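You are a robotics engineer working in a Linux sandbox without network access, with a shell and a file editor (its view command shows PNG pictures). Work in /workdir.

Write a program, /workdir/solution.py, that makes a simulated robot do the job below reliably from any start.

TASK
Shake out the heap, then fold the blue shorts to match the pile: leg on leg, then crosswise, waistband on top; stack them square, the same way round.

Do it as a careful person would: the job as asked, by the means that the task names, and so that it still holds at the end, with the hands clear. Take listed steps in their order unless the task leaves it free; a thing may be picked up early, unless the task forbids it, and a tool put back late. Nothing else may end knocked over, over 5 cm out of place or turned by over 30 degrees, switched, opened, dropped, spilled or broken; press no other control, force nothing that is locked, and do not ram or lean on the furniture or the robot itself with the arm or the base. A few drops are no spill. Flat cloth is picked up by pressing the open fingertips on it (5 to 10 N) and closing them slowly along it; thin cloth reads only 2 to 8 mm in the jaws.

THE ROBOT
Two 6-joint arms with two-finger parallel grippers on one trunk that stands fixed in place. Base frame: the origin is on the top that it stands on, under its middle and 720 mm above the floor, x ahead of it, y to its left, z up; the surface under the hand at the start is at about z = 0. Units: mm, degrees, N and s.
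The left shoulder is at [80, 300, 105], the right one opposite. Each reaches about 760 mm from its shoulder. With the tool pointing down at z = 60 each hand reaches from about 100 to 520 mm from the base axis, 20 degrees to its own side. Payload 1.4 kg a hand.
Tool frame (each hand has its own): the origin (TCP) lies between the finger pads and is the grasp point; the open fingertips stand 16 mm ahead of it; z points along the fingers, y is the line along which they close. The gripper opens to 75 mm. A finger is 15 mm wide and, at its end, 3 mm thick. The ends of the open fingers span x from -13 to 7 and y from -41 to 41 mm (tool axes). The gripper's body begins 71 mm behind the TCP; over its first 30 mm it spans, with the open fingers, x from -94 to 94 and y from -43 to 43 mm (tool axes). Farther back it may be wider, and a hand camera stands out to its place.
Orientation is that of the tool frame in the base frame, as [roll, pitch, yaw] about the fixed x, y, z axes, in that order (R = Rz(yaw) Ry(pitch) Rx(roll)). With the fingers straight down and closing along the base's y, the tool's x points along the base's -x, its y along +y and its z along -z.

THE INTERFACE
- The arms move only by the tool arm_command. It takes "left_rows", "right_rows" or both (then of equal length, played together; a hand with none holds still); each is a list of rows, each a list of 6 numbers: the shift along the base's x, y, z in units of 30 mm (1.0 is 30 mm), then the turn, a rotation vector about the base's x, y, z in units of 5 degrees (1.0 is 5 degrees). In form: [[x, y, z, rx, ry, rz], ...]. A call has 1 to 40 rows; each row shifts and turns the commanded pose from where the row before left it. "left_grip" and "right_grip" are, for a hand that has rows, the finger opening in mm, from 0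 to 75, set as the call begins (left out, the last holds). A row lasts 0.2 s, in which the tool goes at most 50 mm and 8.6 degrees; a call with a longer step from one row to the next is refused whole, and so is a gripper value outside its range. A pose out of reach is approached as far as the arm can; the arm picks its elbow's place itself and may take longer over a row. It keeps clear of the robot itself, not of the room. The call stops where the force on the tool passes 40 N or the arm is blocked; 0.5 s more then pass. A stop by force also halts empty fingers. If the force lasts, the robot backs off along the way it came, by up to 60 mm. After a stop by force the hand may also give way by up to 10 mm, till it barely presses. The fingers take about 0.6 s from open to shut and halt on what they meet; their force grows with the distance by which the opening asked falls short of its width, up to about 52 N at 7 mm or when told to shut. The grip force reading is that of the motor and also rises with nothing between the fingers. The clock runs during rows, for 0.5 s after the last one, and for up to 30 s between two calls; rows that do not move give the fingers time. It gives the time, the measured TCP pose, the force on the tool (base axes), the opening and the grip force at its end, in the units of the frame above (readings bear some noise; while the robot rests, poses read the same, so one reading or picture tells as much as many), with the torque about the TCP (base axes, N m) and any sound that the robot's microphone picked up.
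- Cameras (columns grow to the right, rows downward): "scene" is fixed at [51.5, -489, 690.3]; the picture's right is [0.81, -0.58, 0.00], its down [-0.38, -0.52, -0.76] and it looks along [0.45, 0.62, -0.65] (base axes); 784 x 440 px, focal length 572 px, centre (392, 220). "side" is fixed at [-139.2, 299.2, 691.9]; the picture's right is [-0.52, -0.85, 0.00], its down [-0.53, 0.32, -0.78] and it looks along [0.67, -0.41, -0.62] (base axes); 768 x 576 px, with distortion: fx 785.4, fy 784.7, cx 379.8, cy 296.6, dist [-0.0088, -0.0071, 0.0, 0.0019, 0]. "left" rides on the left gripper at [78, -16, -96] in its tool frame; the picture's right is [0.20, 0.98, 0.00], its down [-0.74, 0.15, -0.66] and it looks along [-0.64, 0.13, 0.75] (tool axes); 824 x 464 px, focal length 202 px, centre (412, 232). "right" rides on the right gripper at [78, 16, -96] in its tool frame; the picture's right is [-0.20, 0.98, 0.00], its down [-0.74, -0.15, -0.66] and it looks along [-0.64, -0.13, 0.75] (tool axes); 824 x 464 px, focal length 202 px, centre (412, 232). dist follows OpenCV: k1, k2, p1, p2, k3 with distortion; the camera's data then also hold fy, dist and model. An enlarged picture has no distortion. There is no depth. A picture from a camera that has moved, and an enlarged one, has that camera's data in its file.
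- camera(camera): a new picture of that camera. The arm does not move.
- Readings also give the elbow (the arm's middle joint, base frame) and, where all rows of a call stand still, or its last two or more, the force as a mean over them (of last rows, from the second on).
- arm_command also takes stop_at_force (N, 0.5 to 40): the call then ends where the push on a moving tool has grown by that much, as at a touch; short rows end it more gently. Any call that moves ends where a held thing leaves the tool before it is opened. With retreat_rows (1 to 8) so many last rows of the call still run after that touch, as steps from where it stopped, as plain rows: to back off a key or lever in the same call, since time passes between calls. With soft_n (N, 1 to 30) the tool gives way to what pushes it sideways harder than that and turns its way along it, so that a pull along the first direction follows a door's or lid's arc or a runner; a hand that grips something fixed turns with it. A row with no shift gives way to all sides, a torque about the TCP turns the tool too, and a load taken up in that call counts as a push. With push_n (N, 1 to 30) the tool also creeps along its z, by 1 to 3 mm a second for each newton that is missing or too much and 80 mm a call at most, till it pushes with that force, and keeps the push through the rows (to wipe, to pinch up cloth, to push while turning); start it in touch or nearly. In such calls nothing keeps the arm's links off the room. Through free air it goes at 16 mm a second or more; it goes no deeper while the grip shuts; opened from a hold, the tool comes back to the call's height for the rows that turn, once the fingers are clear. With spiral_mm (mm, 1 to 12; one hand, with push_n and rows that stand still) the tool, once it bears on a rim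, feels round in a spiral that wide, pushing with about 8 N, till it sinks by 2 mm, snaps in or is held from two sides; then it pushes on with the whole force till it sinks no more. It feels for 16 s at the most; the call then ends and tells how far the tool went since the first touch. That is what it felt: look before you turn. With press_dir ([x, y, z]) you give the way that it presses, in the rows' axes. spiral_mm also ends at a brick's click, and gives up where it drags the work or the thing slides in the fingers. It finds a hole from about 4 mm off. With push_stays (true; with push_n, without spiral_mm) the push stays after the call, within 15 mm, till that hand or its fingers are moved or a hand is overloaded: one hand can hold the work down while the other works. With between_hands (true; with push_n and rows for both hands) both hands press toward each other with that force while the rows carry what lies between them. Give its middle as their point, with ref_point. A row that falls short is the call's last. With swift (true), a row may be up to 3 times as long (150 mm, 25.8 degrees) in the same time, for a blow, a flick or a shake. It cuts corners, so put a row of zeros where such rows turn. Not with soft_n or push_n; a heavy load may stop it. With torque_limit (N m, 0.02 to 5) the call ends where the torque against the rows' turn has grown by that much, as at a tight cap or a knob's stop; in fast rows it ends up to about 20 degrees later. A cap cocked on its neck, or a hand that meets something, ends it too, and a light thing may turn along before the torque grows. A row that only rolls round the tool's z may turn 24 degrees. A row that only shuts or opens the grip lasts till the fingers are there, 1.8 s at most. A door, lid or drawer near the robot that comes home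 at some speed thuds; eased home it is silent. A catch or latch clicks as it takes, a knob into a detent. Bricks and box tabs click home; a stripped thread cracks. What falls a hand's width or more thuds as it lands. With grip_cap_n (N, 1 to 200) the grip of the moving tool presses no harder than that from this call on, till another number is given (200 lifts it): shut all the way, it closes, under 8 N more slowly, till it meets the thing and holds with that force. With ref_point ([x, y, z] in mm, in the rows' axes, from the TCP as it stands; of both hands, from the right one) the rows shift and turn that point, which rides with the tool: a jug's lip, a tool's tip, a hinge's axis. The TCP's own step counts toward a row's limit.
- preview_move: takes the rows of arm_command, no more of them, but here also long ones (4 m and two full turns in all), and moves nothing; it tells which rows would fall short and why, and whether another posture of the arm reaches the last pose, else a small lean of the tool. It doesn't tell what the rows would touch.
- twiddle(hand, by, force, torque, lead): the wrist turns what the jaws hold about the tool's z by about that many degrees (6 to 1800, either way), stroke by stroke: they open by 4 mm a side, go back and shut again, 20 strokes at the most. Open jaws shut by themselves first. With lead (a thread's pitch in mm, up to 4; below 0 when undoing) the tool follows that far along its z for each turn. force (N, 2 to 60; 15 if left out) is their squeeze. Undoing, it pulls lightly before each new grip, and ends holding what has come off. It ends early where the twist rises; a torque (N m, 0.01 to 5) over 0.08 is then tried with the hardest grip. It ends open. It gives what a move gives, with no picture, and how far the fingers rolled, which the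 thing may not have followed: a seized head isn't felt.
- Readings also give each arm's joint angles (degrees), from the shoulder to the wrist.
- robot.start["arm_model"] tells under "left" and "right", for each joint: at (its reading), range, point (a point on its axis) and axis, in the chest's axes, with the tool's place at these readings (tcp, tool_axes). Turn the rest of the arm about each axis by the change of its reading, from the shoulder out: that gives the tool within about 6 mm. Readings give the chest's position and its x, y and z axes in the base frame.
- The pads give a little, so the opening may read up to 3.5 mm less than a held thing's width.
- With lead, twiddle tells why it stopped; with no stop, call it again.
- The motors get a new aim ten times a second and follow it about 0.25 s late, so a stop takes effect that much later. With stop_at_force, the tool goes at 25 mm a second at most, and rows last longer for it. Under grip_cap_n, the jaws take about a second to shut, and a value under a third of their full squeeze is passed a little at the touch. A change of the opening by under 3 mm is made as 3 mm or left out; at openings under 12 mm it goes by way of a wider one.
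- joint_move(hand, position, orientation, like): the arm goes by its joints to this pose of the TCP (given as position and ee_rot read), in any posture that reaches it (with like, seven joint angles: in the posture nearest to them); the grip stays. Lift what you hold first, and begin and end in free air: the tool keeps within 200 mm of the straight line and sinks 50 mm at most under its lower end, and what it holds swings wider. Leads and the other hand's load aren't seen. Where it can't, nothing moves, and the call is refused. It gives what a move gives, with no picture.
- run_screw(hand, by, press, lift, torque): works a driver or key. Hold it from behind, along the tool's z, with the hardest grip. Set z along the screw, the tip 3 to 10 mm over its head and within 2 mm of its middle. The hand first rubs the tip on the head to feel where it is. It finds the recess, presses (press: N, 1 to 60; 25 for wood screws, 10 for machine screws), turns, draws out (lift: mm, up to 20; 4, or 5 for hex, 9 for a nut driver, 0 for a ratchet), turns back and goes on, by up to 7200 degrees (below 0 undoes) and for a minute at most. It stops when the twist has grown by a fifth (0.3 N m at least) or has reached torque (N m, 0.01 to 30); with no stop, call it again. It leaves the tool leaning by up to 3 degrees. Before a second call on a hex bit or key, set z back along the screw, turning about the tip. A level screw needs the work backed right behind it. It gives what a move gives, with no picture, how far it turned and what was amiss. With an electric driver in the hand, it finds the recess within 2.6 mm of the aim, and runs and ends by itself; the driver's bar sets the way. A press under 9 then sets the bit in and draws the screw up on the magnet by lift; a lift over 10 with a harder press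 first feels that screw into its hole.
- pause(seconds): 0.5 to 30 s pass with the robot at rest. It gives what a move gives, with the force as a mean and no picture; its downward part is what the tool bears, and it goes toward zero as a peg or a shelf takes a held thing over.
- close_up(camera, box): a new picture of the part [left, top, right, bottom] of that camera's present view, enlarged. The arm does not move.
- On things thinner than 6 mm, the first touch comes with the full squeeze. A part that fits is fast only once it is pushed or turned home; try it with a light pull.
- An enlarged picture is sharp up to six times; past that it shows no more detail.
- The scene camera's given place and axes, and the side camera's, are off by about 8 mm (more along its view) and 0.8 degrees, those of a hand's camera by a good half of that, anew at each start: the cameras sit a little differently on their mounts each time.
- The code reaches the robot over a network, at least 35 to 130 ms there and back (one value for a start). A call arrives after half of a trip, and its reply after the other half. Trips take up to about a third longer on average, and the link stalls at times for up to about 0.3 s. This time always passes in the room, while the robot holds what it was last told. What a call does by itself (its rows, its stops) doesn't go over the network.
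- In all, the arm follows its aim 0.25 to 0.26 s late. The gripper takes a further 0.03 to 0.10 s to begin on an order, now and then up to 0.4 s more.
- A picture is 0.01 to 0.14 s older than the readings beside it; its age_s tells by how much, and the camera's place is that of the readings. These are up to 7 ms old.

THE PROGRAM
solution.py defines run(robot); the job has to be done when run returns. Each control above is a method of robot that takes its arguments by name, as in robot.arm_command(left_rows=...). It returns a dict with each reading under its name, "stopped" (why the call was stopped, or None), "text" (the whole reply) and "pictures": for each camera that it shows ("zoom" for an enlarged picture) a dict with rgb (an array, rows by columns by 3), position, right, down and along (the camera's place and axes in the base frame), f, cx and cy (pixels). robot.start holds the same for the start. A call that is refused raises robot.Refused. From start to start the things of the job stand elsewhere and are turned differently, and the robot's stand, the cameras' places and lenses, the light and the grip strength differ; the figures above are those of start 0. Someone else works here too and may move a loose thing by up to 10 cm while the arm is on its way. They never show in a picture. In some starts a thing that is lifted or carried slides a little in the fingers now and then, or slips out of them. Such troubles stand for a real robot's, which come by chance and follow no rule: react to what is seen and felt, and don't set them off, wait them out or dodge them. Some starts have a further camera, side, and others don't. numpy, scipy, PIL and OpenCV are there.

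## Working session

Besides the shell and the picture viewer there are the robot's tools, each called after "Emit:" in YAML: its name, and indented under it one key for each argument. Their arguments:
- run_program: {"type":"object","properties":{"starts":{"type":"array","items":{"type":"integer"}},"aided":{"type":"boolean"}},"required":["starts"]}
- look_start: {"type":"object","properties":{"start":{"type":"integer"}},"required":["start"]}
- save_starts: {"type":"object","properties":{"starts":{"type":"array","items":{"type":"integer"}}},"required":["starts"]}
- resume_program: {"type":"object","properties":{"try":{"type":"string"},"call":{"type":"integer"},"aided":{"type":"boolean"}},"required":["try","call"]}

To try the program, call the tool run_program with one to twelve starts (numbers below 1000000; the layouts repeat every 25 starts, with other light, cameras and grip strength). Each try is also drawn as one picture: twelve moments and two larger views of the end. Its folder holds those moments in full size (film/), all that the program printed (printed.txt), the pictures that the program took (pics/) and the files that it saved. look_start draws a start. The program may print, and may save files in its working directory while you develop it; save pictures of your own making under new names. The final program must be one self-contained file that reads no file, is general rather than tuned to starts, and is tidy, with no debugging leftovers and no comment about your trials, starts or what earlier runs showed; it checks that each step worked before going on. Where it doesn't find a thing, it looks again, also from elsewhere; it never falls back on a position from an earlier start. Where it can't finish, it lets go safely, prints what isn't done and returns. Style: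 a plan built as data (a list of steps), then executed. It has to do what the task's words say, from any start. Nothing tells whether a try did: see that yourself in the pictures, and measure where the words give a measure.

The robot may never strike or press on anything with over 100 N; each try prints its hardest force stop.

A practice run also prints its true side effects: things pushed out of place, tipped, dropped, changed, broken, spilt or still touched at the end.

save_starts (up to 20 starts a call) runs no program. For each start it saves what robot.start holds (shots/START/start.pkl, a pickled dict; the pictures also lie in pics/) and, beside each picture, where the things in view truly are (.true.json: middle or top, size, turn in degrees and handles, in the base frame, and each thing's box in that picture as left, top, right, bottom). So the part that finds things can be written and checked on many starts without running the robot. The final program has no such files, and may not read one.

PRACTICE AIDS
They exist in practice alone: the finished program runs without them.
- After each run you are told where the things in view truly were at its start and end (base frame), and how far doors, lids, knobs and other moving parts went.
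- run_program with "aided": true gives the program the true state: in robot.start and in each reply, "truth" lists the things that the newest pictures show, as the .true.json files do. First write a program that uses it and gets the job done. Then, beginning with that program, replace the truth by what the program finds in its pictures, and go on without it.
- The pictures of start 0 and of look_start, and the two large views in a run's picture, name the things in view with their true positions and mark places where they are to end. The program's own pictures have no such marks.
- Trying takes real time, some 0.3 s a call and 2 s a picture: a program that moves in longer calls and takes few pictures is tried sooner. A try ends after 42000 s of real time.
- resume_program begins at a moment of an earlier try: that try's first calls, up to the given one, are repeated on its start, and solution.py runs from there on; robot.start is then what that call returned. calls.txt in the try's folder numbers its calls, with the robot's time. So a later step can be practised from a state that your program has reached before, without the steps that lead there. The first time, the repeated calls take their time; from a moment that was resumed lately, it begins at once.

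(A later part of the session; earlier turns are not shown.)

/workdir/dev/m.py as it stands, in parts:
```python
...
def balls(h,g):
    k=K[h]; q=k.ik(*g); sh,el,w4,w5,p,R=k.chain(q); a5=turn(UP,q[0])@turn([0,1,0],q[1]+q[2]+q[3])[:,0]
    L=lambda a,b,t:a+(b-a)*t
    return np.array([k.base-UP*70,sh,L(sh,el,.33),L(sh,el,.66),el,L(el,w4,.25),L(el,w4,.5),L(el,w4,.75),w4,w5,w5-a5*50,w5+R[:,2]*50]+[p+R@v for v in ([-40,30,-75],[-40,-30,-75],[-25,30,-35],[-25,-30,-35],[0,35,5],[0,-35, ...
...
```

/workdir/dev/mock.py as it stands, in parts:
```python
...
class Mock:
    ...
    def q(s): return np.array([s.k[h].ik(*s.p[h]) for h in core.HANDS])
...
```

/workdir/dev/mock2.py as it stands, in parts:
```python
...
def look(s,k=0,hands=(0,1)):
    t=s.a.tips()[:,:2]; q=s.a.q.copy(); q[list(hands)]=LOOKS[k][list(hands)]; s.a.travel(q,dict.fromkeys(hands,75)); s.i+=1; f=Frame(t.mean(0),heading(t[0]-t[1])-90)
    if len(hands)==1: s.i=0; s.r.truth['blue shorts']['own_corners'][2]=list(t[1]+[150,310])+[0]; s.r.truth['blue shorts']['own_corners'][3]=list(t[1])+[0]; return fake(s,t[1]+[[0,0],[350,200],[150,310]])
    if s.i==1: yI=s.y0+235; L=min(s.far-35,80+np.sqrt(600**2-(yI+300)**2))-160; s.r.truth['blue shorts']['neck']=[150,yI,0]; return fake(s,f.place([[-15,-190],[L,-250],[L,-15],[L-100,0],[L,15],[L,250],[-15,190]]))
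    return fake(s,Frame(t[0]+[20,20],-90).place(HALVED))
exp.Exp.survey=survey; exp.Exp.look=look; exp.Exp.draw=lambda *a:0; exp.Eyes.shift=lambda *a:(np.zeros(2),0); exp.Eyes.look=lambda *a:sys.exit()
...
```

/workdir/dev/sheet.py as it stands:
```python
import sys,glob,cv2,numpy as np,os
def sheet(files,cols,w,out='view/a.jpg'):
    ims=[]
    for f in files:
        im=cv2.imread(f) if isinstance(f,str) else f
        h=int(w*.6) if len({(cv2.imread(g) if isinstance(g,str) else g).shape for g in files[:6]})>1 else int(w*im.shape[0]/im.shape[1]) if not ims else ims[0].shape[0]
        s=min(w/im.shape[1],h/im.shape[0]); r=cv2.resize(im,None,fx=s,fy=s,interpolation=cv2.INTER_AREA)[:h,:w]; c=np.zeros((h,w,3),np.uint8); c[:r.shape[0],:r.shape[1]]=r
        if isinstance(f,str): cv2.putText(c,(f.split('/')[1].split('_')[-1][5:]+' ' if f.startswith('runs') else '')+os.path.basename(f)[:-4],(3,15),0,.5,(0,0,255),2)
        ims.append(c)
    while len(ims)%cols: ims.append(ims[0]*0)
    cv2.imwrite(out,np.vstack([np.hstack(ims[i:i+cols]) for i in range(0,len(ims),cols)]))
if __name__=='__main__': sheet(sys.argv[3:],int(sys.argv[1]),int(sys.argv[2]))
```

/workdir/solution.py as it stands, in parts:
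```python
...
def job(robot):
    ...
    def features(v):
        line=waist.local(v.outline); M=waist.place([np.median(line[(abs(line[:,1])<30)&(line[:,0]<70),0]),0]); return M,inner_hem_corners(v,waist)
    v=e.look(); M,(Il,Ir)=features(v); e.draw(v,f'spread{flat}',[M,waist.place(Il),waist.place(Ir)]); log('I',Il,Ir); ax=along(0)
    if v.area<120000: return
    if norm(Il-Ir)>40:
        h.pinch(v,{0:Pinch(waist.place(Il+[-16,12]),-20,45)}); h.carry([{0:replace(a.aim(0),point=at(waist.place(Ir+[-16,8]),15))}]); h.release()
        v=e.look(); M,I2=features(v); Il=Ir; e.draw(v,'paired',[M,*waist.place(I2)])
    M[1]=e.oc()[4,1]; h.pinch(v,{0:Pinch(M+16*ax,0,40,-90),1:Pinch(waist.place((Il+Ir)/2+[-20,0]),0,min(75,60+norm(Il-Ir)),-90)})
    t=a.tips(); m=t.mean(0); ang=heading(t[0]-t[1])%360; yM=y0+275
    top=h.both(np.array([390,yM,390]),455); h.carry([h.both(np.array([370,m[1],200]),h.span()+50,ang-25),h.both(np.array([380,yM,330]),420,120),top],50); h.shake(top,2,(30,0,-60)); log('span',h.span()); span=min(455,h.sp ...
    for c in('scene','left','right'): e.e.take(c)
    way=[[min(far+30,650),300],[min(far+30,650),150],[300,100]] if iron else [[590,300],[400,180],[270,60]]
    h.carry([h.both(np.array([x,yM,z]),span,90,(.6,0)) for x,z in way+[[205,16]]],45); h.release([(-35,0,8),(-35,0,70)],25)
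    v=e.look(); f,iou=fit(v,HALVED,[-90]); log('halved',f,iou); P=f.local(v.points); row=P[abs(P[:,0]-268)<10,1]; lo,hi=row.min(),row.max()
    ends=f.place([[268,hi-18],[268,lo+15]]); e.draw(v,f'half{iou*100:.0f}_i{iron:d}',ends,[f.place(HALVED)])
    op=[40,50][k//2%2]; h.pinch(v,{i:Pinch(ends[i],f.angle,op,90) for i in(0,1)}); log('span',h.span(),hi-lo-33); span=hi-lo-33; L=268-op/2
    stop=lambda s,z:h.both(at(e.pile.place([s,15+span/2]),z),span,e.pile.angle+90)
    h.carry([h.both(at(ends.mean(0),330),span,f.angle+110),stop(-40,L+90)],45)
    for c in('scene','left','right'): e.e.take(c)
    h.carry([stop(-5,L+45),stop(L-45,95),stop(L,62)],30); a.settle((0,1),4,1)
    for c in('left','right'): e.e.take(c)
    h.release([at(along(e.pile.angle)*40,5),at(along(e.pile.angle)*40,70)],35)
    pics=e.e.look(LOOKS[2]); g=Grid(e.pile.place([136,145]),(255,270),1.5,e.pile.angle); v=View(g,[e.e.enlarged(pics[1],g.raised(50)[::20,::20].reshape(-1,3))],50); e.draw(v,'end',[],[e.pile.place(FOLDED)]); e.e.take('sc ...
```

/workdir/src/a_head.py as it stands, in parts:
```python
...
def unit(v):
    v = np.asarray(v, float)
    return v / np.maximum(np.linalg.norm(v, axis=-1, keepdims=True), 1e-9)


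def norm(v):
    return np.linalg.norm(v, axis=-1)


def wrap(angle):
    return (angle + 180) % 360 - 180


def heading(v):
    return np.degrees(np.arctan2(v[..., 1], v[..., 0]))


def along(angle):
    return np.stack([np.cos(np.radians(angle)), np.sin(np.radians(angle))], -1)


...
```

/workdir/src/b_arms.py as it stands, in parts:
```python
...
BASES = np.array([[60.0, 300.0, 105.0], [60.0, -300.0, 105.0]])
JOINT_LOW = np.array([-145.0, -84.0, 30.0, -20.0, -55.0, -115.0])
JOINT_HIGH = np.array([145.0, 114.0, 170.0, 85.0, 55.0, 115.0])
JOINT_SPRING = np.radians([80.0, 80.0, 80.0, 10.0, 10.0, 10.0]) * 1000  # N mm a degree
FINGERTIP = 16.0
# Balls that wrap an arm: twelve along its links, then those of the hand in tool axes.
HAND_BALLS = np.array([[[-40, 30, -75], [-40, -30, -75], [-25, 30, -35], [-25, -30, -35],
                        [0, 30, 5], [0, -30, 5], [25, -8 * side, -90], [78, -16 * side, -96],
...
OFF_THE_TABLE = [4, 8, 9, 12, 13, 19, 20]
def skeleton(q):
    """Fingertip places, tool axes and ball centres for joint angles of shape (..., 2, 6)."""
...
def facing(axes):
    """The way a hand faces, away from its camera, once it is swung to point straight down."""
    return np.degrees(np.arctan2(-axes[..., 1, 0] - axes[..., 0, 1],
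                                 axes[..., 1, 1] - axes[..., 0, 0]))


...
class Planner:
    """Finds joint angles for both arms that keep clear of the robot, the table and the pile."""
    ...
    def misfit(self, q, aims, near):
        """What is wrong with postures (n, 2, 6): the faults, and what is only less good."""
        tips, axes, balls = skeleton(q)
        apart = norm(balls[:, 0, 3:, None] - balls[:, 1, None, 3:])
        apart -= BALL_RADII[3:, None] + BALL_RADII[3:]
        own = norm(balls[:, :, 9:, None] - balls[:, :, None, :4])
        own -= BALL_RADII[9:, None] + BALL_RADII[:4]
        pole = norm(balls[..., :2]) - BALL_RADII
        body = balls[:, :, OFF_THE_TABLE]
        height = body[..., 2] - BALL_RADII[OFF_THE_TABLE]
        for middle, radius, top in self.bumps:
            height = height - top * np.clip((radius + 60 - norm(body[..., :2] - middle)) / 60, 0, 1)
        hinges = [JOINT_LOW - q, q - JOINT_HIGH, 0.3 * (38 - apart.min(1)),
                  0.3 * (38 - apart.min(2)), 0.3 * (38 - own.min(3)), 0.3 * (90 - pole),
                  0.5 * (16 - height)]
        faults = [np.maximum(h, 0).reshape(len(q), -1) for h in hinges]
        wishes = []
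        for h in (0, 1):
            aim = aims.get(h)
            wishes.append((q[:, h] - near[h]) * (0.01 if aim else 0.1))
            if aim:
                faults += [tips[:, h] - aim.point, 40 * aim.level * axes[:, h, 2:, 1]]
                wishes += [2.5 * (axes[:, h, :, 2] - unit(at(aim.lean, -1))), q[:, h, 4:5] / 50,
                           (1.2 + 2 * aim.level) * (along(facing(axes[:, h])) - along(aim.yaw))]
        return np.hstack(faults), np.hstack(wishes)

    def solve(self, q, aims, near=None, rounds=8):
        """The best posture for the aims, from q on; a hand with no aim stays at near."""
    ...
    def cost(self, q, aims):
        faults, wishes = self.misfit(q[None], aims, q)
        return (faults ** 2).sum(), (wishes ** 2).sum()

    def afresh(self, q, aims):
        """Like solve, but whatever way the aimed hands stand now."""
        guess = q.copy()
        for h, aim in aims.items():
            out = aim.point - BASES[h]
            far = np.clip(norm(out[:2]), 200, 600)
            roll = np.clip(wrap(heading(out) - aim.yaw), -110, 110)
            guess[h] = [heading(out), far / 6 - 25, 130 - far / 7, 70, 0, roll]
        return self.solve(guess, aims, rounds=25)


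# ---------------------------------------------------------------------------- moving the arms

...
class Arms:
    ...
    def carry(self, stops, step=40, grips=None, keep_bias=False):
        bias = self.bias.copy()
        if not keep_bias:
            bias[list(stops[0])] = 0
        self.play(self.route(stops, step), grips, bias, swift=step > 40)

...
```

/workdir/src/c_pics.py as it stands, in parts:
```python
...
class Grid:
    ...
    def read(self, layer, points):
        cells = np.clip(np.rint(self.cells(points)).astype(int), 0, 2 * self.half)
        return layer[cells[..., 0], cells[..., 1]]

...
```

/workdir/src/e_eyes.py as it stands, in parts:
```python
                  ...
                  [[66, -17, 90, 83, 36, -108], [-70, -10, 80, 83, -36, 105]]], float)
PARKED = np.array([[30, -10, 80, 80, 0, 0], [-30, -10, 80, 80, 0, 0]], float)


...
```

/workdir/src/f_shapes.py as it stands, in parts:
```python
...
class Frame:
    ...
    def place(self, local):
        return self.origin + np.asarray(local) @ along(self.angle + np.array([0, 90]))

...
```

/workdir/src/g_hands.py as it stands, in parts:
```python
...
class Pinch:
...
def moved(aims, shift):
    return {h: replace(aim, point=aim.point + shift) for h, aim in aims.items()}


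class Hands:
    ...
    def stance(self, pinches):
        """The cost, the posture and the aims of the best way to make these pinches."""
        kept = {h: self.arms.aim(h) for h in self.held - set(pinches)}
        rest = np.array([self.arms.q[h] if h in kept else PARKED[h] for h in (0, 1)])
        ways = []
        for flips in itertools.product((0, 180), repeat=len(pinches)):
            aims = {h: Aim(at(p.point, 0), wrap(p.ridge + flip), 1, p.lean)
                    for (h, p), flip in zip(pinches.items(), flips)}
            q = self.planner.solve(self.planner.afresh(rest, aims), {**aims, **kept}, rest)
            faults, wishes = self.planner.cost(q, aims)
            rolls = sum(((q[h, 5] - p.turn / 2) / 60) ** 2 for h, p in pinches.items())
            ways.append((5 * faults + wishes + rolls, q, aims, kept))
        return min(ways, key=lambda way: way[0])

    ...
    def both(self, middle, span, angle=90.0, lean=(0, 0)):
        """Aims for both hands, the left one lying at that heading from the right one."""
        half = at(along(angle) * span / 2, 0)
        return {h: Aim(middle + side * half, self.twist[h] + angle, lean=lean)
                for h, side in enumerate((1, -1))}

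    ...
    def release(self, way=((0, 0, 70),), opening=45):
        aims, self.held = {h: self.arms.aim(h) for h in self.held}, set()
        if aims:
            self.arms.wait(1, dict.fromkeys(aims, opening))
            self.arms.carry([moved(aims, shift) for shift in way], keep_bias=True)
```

```bash
cd /workdir && python3 - <<'E'
p='src/b_arms.py'; s=open(p).read()
s=s.replace('''        body = balls[:, :, OFF_THE_TABLE]
''','''        out = ((balls[:, :, 9] - BASES)[..., :2] * along(q[..., 0])).sum(-1)
        body = balls[:, :, OFF_THE_TABLE]
''').replace("0.5 * (16 - height)]","0.5 * (90 - out), 0.5 * (16 - height)]")
open(p,'w').write(s)
p='solution.py'; s=open(p).read()
s=s.replace("Pinch(ends[i],f.angle,op,90)","Pinch(ends[i],f.angle+90-10*(i==0),op,90)").replace("h.both(at(ends.mean(0),330),span,f.angle+110),stop(-40,L+90)]","h.both(at(ends.mean(0),300),span,f.angle+100),h.both(np.array([300,y0,L+100]),span,e.pile.angle+70),stop(-25,L+90)]")
open(p,'w').write(s)
E
cat > dev/mk.sh <<'E'
for s in "$@"; do python3 dev/mock2.py $s; echo == $s; grep -v "camera\|shift\|pressed" /tmp/mock/log.txt | awk '/TROUBLE/{print;next} /^pinch/{if($2>6)print;next} {for(i=1;i<=NF;i++) if($i=="fault" && ($(i+1)>100 || $(i+3)>28)) print}' | sed 's/F\[0 0 0\]//g' | cut -c1-240; done
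E
sh dev/mk.sh 1 20 21 7; grep -v "camera\|shift" /tmp/mock/log.txt | tail -12 | cut -c1-220;  sh dev/mk.sh 4; grep -v "camera\|shift" /tmp/mock/log.txt | tail -4 | cut -c1-220
```

```text
== 1
pinch 8.8 [[-14.0, 46.0, 67.0, 72.0, 2.0, -19.0], [64.0, 50.0, 61.0, 65.0, -13.0, 103.0]] {0: (array([440., 184.,   0.]), -10, 5), 1: (array([205., 184.,   0.]), 0, -39)}
#47 t=107.8 real=4 cpu=0.21 12 {'left_grip': 40, 'right_grip': 40, 'swift': True} L[437. 183.  71.]  w40 R[207. 181.  70.]  w40  fault 354.6 jump 14 q [[-16, 27, 83, 61, -7, -39], [64, 48, 52, 76, -12, 106]]
#54 t=120.8 real=5 cpu=0.44 29 {'swift': True} L[ 163. -131.  351.]  w4 R[ 171. -374.  347.]  w4  fault 401.7 jump 21 q [[-69, 19, 40, 85, 7, -115], [-34, -26, 68, 101, 0, 0]]
#58 t=127.6 real=5 cpu=0.20 31  L[ 435. -128.   78.]  w4 R[ 445. -366.   78.]  w4  fault 241.4 jump 8 q [[-44, 59, 30, 77, 2, -115], [-4, 31, 76, 72, 0, -58]]
== 20
pinch 8.4 [[-15.0, 47.0, 65.0, 73.0, 2.0, -20.0], [64.0, 49.0, 63.0, 65.0, -12.0, 101.0]] {0: (array([440., 175.,   0.]), -10, 5), 1: (array([205., 175.,   0.]), 0, -38)}
#49 t=111.6 real=4 cpu=0.19 13 {'left_grip': 50, 'right_grip': 50, 'swift': True} L[438. 174.  71.]  w50 R[208. 172.  70.]  w50  fault 963.8 jump 23 q [[-16, 30, 78, 66, -5, -43], [63, 49, 52, 77, -15, 98]]
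== 21
#35 t=90.8 real=2 cpu=0.02 5  L[150. 140.   8.]  w40 R[433. 123. -22.]  w75  fault 105.9 jump 2 q [[-63, -16, 144, 45, -16, -61], [58, 71, 32, 73, 18, -115]]
#36 t=91.6 real=2 cpu=0.00 1 {'left_grip': 0, 'right_grip': 0, 'grip_cap_n': 50} L[150. 140.   8.]  w4 R[433. 123. -22.]  w4  fault 105.9 jump 0 q [[-63, -16, 144, 45, -16, -61], [58, 71, 32, 73, 18, -115]]
pinch 7.6 [[-18.0, 47.0, 64.0, 72.0, 2.0, -23.0], [63.0, 45.0, 70.0, 63.0, -11.0, 97.0]] {0: (array([440., 150.,   0.]), -10, 5), 1: (array([205., 150.,   0.]), 0, -34)}
#49 t=114.6 real=3 cpu=0.13 13 {'left_grip': 50, 'right_grip': 50, 'swift': True} L[438. 150.  71.]  w50 R[208. 148.  71.]  w50  fault 770.3 jump 22 q [[-20, 34, 72, 69, -3, -35], [62, 42, 63, 73, -13, 99]]
#56 t=127.2 real=3 cpu=0.24 29 {'swift': True} L[ 136. -162.  346.]  w4 R[ 140. -405.  342.]  w4  fault 486.9 jump 21 q [[-73, 25, 34, 85, 7, -115], [-52, -26, 69, 101, 0, 0]]
#60 t=134.6 real=4 cpu=0.12 34  L[ 402. -163.   77.]  w4 R[ 409. -402.   78.]  w4  fault 239.9 jump 7 q [[-49, 59, 31, 74, 2, -115], [-10, 24, 87, 69, 0, -65]]
== 7
#49 t=107.8 real=2 cpu=0.12 12 {'left_grip': 50, 'right_grip': 50, 'swift': True} L[433.  65.  69.]  w50 R[199.  63.  70.]  w50  fault 244.4 jump 14 q [[-34, 24, 90, 41, -8, -16], [71, 23, 89, 61, 19, 69]]
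pinch 1.9 [[-32.0, 40.0, 74.0, 54.0, -4.0, -21.0], [67.0, 29.0, 92.0, 55.0, 9.0, 66.0]] {0: (array([440.,  63.,   0.]), -10, -10), 1: (array([205.,  63.,   0.]), 0, 0)}
#49 t=107.8 real=2 cpu=0.12 12 {'left_grip': 50, 'right_grip': 50, 'swift': True} L[433.  65.  69.] F[0 0 0] w50 R[199.  63.  70.] F[0 0 0] w50  fault 244.4 jump 14 q [[-34, 24, 90, 41, -8, -16], [71, 23, 89, 61, 19, 69]
#50 t=109.0 real=2 cpu=0.03 3  L[435.  64.  40.] F[0 0 0] w50 R[202.  63.  41.] F[0 0 0] w50  fault 0.0 jump 3 q [[-33, 32, 83, 47, -6, -19], [67, 27, 89, 60, 10, 69]]
#51 t=110.6 real=2 cpu=0.03 5  L[428.  69.  -3.] F[0 0 0] w50 R[200.  55.   1.] F[0 0 0] w50  fault 2.3 jump 7 q [[-32, 42, 76, 54, -4, -21], [66, 31, 92, 55, 9, 66]]
pressed {0: array([ -9.7,   6.1, -18.7]), 1: array([ -2.5,  -9. , -14.5])}
#52 t=111.4 real=2 cpu=0.00 1 {'left_grip': 0, 'right_grip': 0, 'grip_cap_n': 50} L[428.  69.  -3.] F[0 0 0] w4 R[200.  55.   1.] F[0 0 0] w4  fault 2.3 jump 0 q [[-32, 42, 76, 54, -4, -21], [66, 31, 92, 55, 9, 66]]
#55 t=112.8 real=2 cpu=0.03 4  L[433.  65.  64.] F[0 0 0] w4 R[199.  63.  65.] F[0 0 0] w4  fault 1.0 jump 5 q [[-33, 25, 89, 41, -7, -16], [71, 23, 89, 61, 18, 69]]
span 235.06416380512906 235.0041006411784
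#56 t=119.4 real=3 cpu=0.23 30 {'swift': True} L[ 169. -255.  343.] F[0 0 0] w4 R[ 181. -493.  345.] F[0 0 0] w4  fault 0.3 jump 22 q [[-71, 36, 30, 64, 13, -115], [-37, -30, 88, 85, 15, -115]]
#60 t=124.0 real=3 cpu=0.11 20  L[ 432. -242.   75.] F[0 0 0] w4 R[ 453. -483.   78.] F[0 0 0] w4  fault 0.1 jump 7 q [[-52, 64, 30, 52, 0, -115], [-20, 32, 75, 73, 0, -115]]
#63 t=124.8 real=3 cpu=0.00 1 {'left_grip': 35, 'right_grip': 35} L[ 432. -242.   75.] F[0 0 0] w35 R[ 453. -483.   78.] F[0 0 0] w35  fault 0.0 jump 0 q [[-52, 64, 30, 52, 0, -115], [-20, 32, 75, 73, 0, -115]]
#64 t=126.4 real=3 cpu=0.03 5  L[ 470. -238.  143.] F[0 0 0] w35 R[ 492. -480.  148.] F[0 0 0] w35  fault 0.0 jump 8 q [[-50, 59, 30, 45, -1, -115], [-18, 36, 52, 85, 0, -115]]
== 4
#47 t=104.0 real=2 cpu=0.12 12 {'left_grip': 40, 'right_grip': 40, 'swift': True} L[436.  66.  70.]  w40 R[198.  65.  69.]  w40  fault 276.5 jump 13 q [[-32, 33, 73, 58, -6, -20], [74, 22, 91, 58, 24, 68]]
#54 t=115.0 real=2 cpu=0.21 27 {'swift': True} L[ 268. -240.  347.] F[0 0 0] w4 R[ 262. -480.  351.] F[0 0 0] w4  fault 0.1 jump 25 q [[-65, 36, 30, 61, -1, -115], [-30, -19, 78, 85, 5, -115]]
#58 t=119.6 real=3 cpu=0.08 20  L[ 538. -247.   71.] F[0 0 0] w4 R[ 541. -490.   78.] F[0 0 0] w4  fault 0.0 jump 6 q [[-46, 71, 30, 26, -2, -115], [-17, 54, 37, 84, 0, -112]]
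#61 t=120.4 real=3 cpu=0.00 1 {'left_grip': 35, 'right_grip': 35} L[ 538. -247.   71.] F[0 0 0] w35 R[ 541. -490.   78.] F[0 0 0] w35  fault 0.0 jump 0 q [[-46, 71, 30, 26, -2, -115], [-17, 54, 37, 84, 0, -112]]
#62 t=122.4 real=3 cpu=0.03 7  L[ 575. -247.  138.] F[0 0 0] w35 R[ 578. -490.  147.] F[0 0 0] w35  fault 0.0 jump 5 q [[-45, 70, 30, 13, -7, -115], [-16, 51, 30, 81, 1, -115]]
```

```bash
cd /workdir && cat > /tmp/t.py <<'E'
import sys; sys.path.insert(0,'/workdir/dev')
from data import *
P=Planner()
for ang in(0,10,20):
  print('angle',ang)
  for x in(160,190,220,250,280):
    o=[]
    for y in(60,90,120,150,180):
        aims={1:Aim(at([x,y],0),ang,1),0:Aim(at([x,y]+235*along(ang),0),ang-10,1)}
        q=P.solve(P.afresh(PARKED,aims),aims); f,w=P.cost(q,aims); up=moved(aims,55*UP); q2=P.solve(q,up,rounds=20); f2,w2=P.cost(q2,up)
        o.append(f'{5*f+w:4.1f}/{5*f2+w2:4.1f}({facing(skeleton(q)[1][1])-ang:3.0f})')
    print(x,*o)
E
python3 /tmp/t.py; rm -f view/a.jpg; python3 dev/sheet.py 3 600 shots/1/pics/000_scene.png shots/21/pics/000_scene.png shots/20/pics/000_scene.png shots/13/pics/000_scene.png shots/22/pics/000_scene.png shots/7/pics/000_scene.png
```

```text
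angle 0
160  0.0/ 1.0( -1)  0.1/ 1.5( -1)  0.4/10.2( -1)  3.4/ 5.1(-25)  4.2/ 6.6(-30)
190  0.3/ 1.7( -0)  0.3/ 2.0( -0)  0.9/ 6.4(  2)  6.7/17.2( 16)  5.7/10.7(-35)
220  1.0/ 2.6( -1)  0.9/ 3.0( -1)  1.4/ 3.9(  5)  6.6/ 9.5(-38)  7.8/11.7(-41)
250  1.9/ 4.3( -1)  6.6/12.0(-31)  7.3/12.2(-36)  8.5/12.1(-42)  9.5/12.2(-48)
280 18.8/21.4(-11) 10.8/17.6(-41) 10.3/15.5(-41) 10.4/14.5(-41) 11.4/14.9(-48)
angle 10
160  0.1/ 0.4( -2)  0.0/ 0.2( -0)  0.0/ 1.6( -0)  0.1/ 3.9( -2)  4.0/ 6.1(-20)
190  0.0/ 0.6( -0)  0.0/ 0.8( -0)  0.1/ 1.3( -1)  0.4/ 7.6( -1)  6.9/38.7(  9)
220  0.1/ 1.4( -1)  0.2/ 2.0( -2)  0.3/ 2.1( -1)  0.6/ 3.3(  1)  6.5/11.8(-37)
250  0.6/ 2.2( -2)  0.6/ 2.9( -2)  4.8/ 8.3(-29)  1.2/ 3.8( -1)  1.9/ 5.2(  7)
280  6.1/11.9(-33)  1.6/ 3.8( -0) 24.4/ 7.5(-29)  8.3/12.2(-39)  9.7/14.4(-48)
angle 20
160  0.5/ 0.5( -3)  0.0/ 0.0( -0)  0.0/ 0.0( -0)  0.0/ 0.8( -0)  0.8/22.1(-11)
190  0.0/ 0.0(  0)  0.0/ 0.0(  0)  0.0/ 0.4( -0)  0.0/ 1.2( -0)  0.2/24.7( -0)
220  0.0/ 0.2(  0)  0.0/ 0.4(  0)  0.0/ 0.9( -0)  0.2/ 1.4( -1)  0.4/ 3.5(  0)
250  0.0/ 0.6( -0)  0.0/ 1.0( -1)  0.1/ 1.8( -1)  0.4/ 2.1( -1)  0.7/ 3.0(  0)
280  0.2/ 1.1( -2)  0.3/ 1.7( -2)  0.5/ 2.4( -2)  0.8/ 3.4( -1)  1.3/ 4.6(  1)
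```

View /workdir/view/a.jpg

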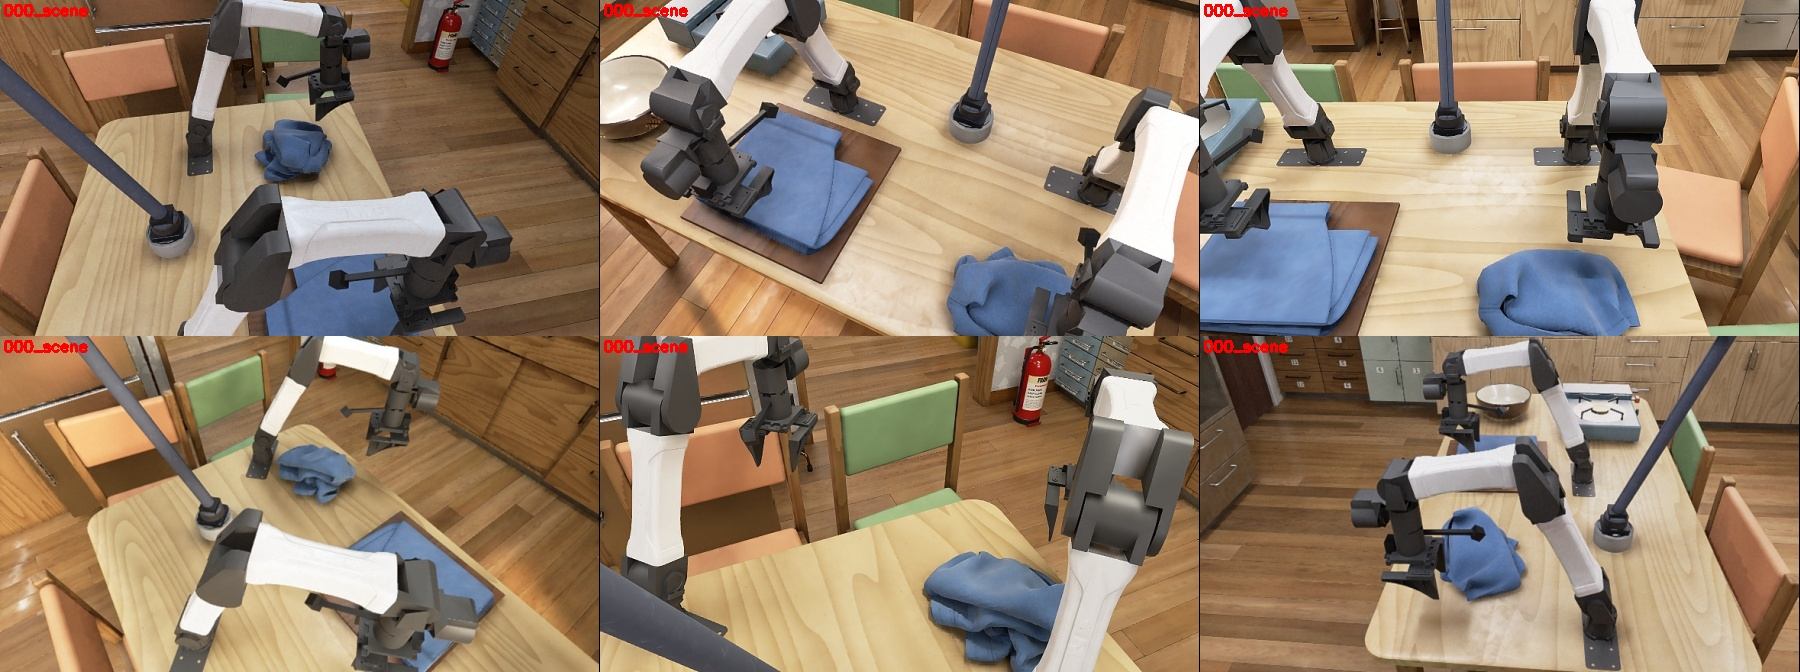

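```bash
cd /workdir && python3 - <<'E'
p='src/b_arms.py'; s=open(p).read()
s=s.replace("hinges = [JOINT_LOW - q, q - JOINT_HIGH,","hinges = [3 * (JOINT_LOW - q), 3 * (q - JOINT_HIGH),").replace("0.5 * (90 - out)","75 - out")
open(p,'w').write(s)
p='solution.py'; s=open(p).read()
s=s.replace("yM=y0+275","yM=y0+265").replace("""    way=[[min(far+30,650),300],[min(far+30,650),150],[300,100]] if iron else [[590,300],[400,180],[270,60]]
    h.carry([h.both(np.array([x,yM,z]),span,90,(.6,0)) for x,z in way+[[205,16]]],45); h.release([(-35,0,8),(-35,0,70)],25)""",
"""    F=Frame(np.array([np.clip(far-320,220,250),y0+235]),12); way=[[390,300],[390,150],[90,100]] if iron else [[370,300],[195,180],[65,60]]
    h.carry([h.both(at(F.place([x,0]),z),span,102,(.6,.1)) for x,z in way+[[0,16]]],45); h.release([(-35,-7,8),(-35,-7,70)],25)""").replace("fit(v,HALVED,[-90])","fit(v,HALVED,[-78])").replace("stop(-25,L+90)","stop(s0-10,L+80)").replace("stop(-5,L+45)","stop(s0,L+45)").replace("    stop=lambda s,z","    s0=max(-10,200-e.pile.origin[0])\n    stop=lambda s,z")
open(p,'w').write(s)
p='dev/mock2.py'; s=open(p).read()
s=s.replace("Frame(t[0]+[20,20],-90)","Frame(t[0]+[15,25],-78)"); open(p,'w').write(s)
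E
sh dev/mk.sh 1 20 21 7 4; grep -v "camera\|shift" /tmp/mock/log.txt | tail -22 | cut -c1-240| sed 's/F\[0 0 0\]//g'
```

```text
== 1
#43 t=97.6 real=4 cpu=0.31 27 {'swift': True} L[171. 389.  32.]  w4 R[261. -58.  31.]  w4  fault 0.1 jump 31 q [[34, -24, 144, 58, 9, 58], [51, -4, 133, 33, 17, 104]]
#54 t=118.8 real=4 cpu=0.36 29 {'swift': True} L[ 180. -131.  341.]  w4 R[ 191. -376.  334.]  w4  fault 205.5 jump 20 q [[-66, 20, 42, 84, 10, -115], [-30, -33, 81, 88, 0, 0]]
== 20
== 21
#35 t=89.4 real=2 cpu=0.02 5  L[150. 140.   8.]  w40 R[433. 123. -22.]  w75  fault 106.7 jump 2 q [[-63, -16, 144, 45, -16, -62], [58, 71, 32, 73, 18, -115]]
#36 t=90.2 real=2 cpu=0.00 1 {'left_grip': 0, 'right_grip': 0, 'grip_cap_n': 50} L[150. 140.   8.]  w4 R[433. 123. -22.]  w4  fault 106.7 jump 0 q [[-63, -16, 144, 45, -16, -62], [58, 71, 32, 73, 18, -115]]
== 7
== 4
#34 t=80.2 real=2 cpu=0.00 1 {'left_grip': 0, 'right_grip': 0, 'grip_cap_n': 50} L[171.  49.   5.]  w4 R[522.  33. -23.]  w4  fault 23.1 jump 0 q [[-54, 18, 115, 54, 7, -54], [38, 69, 31, 58, 15, 27]]
#37 t=81.6 real=3 cpu=0.04 4  L[165.  46.  66.]  w4 R[540.  44.  63.]  w4  fault 2.9 jump 4 q [[-54, 11, 108, 66, 10, -57], [38, 61, 30, 57, 16, 25]]
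#38 t=85.6 real=3 cpu=0.14 17 {'swift': True} L[379. 304. 401.]  w4 R[ 380. -155.  402.]  w4  fault 0.3 jump 23 q [[-10, -5, 56, 85, -5, 90], [15, 0, 53, 85, -5, 110]]
#39 t=87.8 real=3 cpu=0.01 8 {'swift': True} L[379. 304. 401.]  w4 R[ 380. -155.  402.]  w4  fault 0.0 jump 7 q [[-10, -5, 56, 85, -5, 90], [15, 0, 53, 85, -5, 110]]
span 454.7364816157143
#43 t=93.2 real=3 cpu=0.26 24 {'swift': True} L[201. 266.  31.]  w4 R[ 289. -178.   30.]  w4  fault 0.0 jump 22 q [[-40, -20, 145, 56, -12, 46], [21, -25, 153, 22, 5, 88]]
#44 t=94.0 real=3 cpu=0.00 1 {'left_grip': 25, 'right_grip': 25} L[201. 266.  31.]  w25 R[ 289. -178.   30.]  w25  fault 0.0 jump 0 q [[-40, -20, 145, 56, -12, 46], [21, -25, 153, 22, 5, 88]]
#45 t=97.4 real=3 cpu=0.07 14  L[174. 266. 100.]  w25 R[ 262. -183.  102.]  w25  fault 3.0 jump 7 q [[-5, -9, 124, 85, 20, 49], [19, -9, 118, 70, 0, 87]]
#46 t=100.4 real=3 cpu=0.04 12 {'left_grip': 75, 'right_grip': 75, 'swift': True} L[251. 180. 486.]  w75 R[ 415. -294.  408.]  w75  fault 13.1 jump 15 q [[-24, -21, 53, 83, -4, -87], [-26, 5, 61, 82, -54, 93]]
halved Frame(origin=array([183.9, 286.3]), angle=np.float64(-78.10342694955645)) 0.9988669357694214
pinch 2.0 [[-27.0, 50.0, 57.0, 64.0, -6.0, -30.0], [58.0, 28.0, 94.0, 52.0, 6.0, 46.0]] {0: (array([483.,  75.,   0.]), 2, 3), 1: (array([253.,  27.,   0.]), 12, 11)}
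#47 t=103.2 real=3 cpu=0.17 11 {'left_grip': 40, 'right_grip': 40, 'swift': True} L[478.  76.  70.]  w40 R[249.  26.  70.]  w40  fault 0.0 jump 10 q [[-29, 39, 64, 59, -9, -27], [60, 20, 92, 57, 11, 47]]
#48 t=104.4 real=3 cpu=0.03 3  L[479.  75.  40.]  w40 R[251.  27.  41.]  w40  fault 0.0 jump 2 q [[-28, 44, 62, 60, -7, -28], [58, 25, 92, 56, 7, 46]]
#49 t=106.0 real=3 cpu=0.05 5  L[472.  80.  -5.]  w40 R[248.  20.   2.]  w40  fault 0.0 jump 2 q [[-27, 52, 58, 63, -5, -27], [58, 30, 95, 52, 7, 47]]
pressed {0: array([ -8.7,   5.1, -20.6]), 1: array([ -3.4,  -7.5, -13.9])}
#50 t=106.8 real=3 cpu=0.00 1 {'left_grip': 0, 'right_grip': 0, 'grip_cap_n': 50} L[472.  80.  -5.]  w4 R[248.  20.   2.]  w4  fault 0.0 jump 0 q [[-27, 52, 58, 63, -5, -27], [58, 30, 95, 52, 7, 47]]
#53 t=108.2 real=3 cpu=0.04 4  L[478.  76.  65.]  w4 R[249.  26.  65.]  w4  fault 0.0 jump 4 q [[-29, 40, 64, 59, -8, -26], [60, 21, 92, 57, 11, 47]]
span 234.7828127093314 234.81232792918058
#54 t=113.8 real=4 cpu=0.27 25 {'swift': True} L[ 274. -240.  338.]  w4 R[ 268. -480.  341.]  w4  fault 0.0 jump 19 q [[-64, 37, 30, 61, 2, -115], [-25, -17, 78, 84, 10, -100]]
#58 t=118.2 real=4 cpu=0.15 19  L[ 538. -247.   71.]  w4 R[ 541. -490.   78.]  w4  fault 0.0 jump 8 q [[-46, 71, 30, 26, -2, -115], [-17, 52, 41, 81, 0, -110]]
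#61 t=119.0 real=4 cpu=0.00 1 {'left_grip': 35, 'right_grip': 35} L[ 538. -247.   71.]  w35 R[ 541. -490.   78.]  w35  fault 0.0 jump 0 q [[-46, 71, 30, 26, -2, -115], [-17, 52, 41, 81, 0, -110]]
#62 t=120.8 real=4 cpu=0.07 6  L[ 575. -247.  138.]  w35 R[ 578. -490.  147.]  w35  fault 0.0 jump 5 q [[-45, 70, 30, 12, -5, -115], [-16, 51, 30, 81, 1, -115]]
```

```bash
cd /workdir && python3 - <<'E'
p='src/g_hands.py'; s=open(p).read()
s=s.replace('''        for flips in itertools.product((0, 180), repeat=len(pinches)):''','''        for tilt, *flips in itertools.product((0, 35), *[(0, 180)] * len(pinches)):''').replace("q = self.planner.solve(self.planner.afresh(rest, aims), {**aims, **kept}, rest)","q = self.planner.solve(self.planner.afresh(rest, aims, tilt), {**aims, **kept}, rest)")
open(p,'w').write(s)
p='src/b_arms.py'; s=open(p).read()
a=s.index("    def afresh"); b=s.index("# ---------------------------------------------------------------------------- moving")
s=s[:a]+'''    def afresh(self, q, aims, tilt=0.0):
        """Like solve, but from where each aimed hand would stand alone, tilted outward so far."""
        guess = q.copy()
        for h, aim in aims.items():
            out, alone = aim.point[:2] - BASES[h, :2], PARKED.copy()
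            far = np.clip(norm(out), 200, 600)
            roll = np.clip(wrap(heading(out) - aim.yaw), -110, 110)
            alone[h] = [heading(out), far / 6 - 25, 130 - far / 7, 70, 0, roll]
            lean = np.add(aim.lean, np.tan(np.radians(tilt)) * unit(out))
            guess[h] = self.solve(alone, {h: replace(aim, lean=lean)})[h]
        return self.solve(guess, aims, rounds=25)


'''+s[b:]
s=s.replace("FINGERTIP = 16.0\n","FINGERTIP = 16.0\nPARKED = np.array([[30, -10, 80, 80, 0, 0], [-30, -10, 80, 80, 0, 0]], float)\n")
open(p,'w').write(s)
p='src/e_eyes.py'; s=open(p).read()
s=s.replace("PARKED = np.array([[30, -10, 80, 80, 0, 0], [-30, -10, 80, 80, 0, 0]], float)\n","")
open(p,'w').write(s)
E
sh dev/mk.sh 1 21 5 11 9; grep -A1 "^pinch" /tmp/mock/log.txt | cut -c1-150
```

```text
== 1
#43 t=97.6 real=4 cpu=0.29 27 {'swift': True} L[171. 389.  32.]  w4 R[261. -59.  31.]  w4  fault 0.1 jump 35 q [[34, -24, 144, 58, 8, 58], [51, -4, 133, 33, 17, 103]]
#54 t=119.0 real=5 cpu=0.35 29 {'swift': True} L[ 180. -131.  341.]  w4 R[ 191. -376.  334.]  w4  fault 205.5 jump 20 q [[-66, 18, 44, 82, 9, -115], [-30, -33, 81, 88, 0, 0]]
== 21
#35 t=89.4 real=3 cpu=0.03 5  L[150. 140.   8.]  w40 R[433. 123. -22.]  w75  fault 107.6 jump 2 q [[-63, -16, 144, 45, -16, -61], [58, 71, 32, 73, 18, -115]]
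#36 t=90.2 real=3 cpu=0.00 1 {'left_grip': 0, 'right_grip': 0, 'grip_cap_n': 50} L[150. 140.   8.]  w4 R[433. 123. -22.]  w4  fault 107.6 jump 0 q [[-63, -16, 144, 45, -16, -61], [58, 71, 32, 73, 18, -115]]
== 5
#45 t=99.8 real=2 cpu=0.17 28 {'swift': True} L[200. 352.  32.]  w4 R[290. -95.  30.]  w4  fault 0.7 jump 32 q [[7, -27, 146, 54, 0, 53], [40, -10, 140, 25, 11, 101]]
== 11
== 9
pinch 0.6 [[30.0, -10.0, 80.0, 80.0, 0.0, 0.0], [62.0, 60.0, 38.0, 70.0, -6.0, -27.0]] {1: (array([305., 153.,   0.]), 90, 89)}
#2 t=6.6 real=0 cpu=0.20 16 {'right_grip': 45, 'swift': True} L[290. 433. 275.] F[0 0 0] w75 R[305. 149.  70.] F[0 0 0] w45  fault 0.0 jump 10 q [[30,
--
pinch 0.6 [[-24.0, 14.0, 115.0, 52.0, -1.0, 46.0], [71.0, 3.0, 121.0, 56.0, -0.0, -59.0]] {0: (array([328., 216.,   0.]), -71, -70)}
#19 t=50.0 real=2 cpu=0.21 20 {'left_grip': 45, 'swift': True} L[328. 216.  71.] F[0 0 0] w45 R[175. -79.  41.] F[0 0 0] w4  fault 0.0 jump 10 q [[-24
--
pinch 4.2 [[-52.0, 1.0, 130.0, 51.0, 2.0, -52.0], [46.0, 67.0, 30.0, 56.0, 19.0, 32.0]] {0: (array([160., 106.,   0.]), 0, -1), 1: (array([501., 105.,
#31 t=79.6 real=3 cpu=0.44 11 {'left_grip': 40, 'right_grip': 75, 'swift': True} L[160. 106.  71.] F[0 0 0] w40 R[491. 103.  68.] F[0 0 0] w75  fault 
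--
pinch 1.7 [[-21.0, 41.0, 73.0, 54.0, -5.0, -21.0], [62.0, 39.0, 76.0, 59.0, 7.0, 49.0]] {0: (array([483., 136.,   0.]), 2, 1), 1: (array([253.,  88., 
#47 t=106.6 real=5 cpu=0.49 11 {'left_grip': 40, 'right_grip': 40, 'swift': True} L[476. 137.  70.] F[0 0 0] w40 R[247.  87.  70.] F[0 0 0] w40  fault
```

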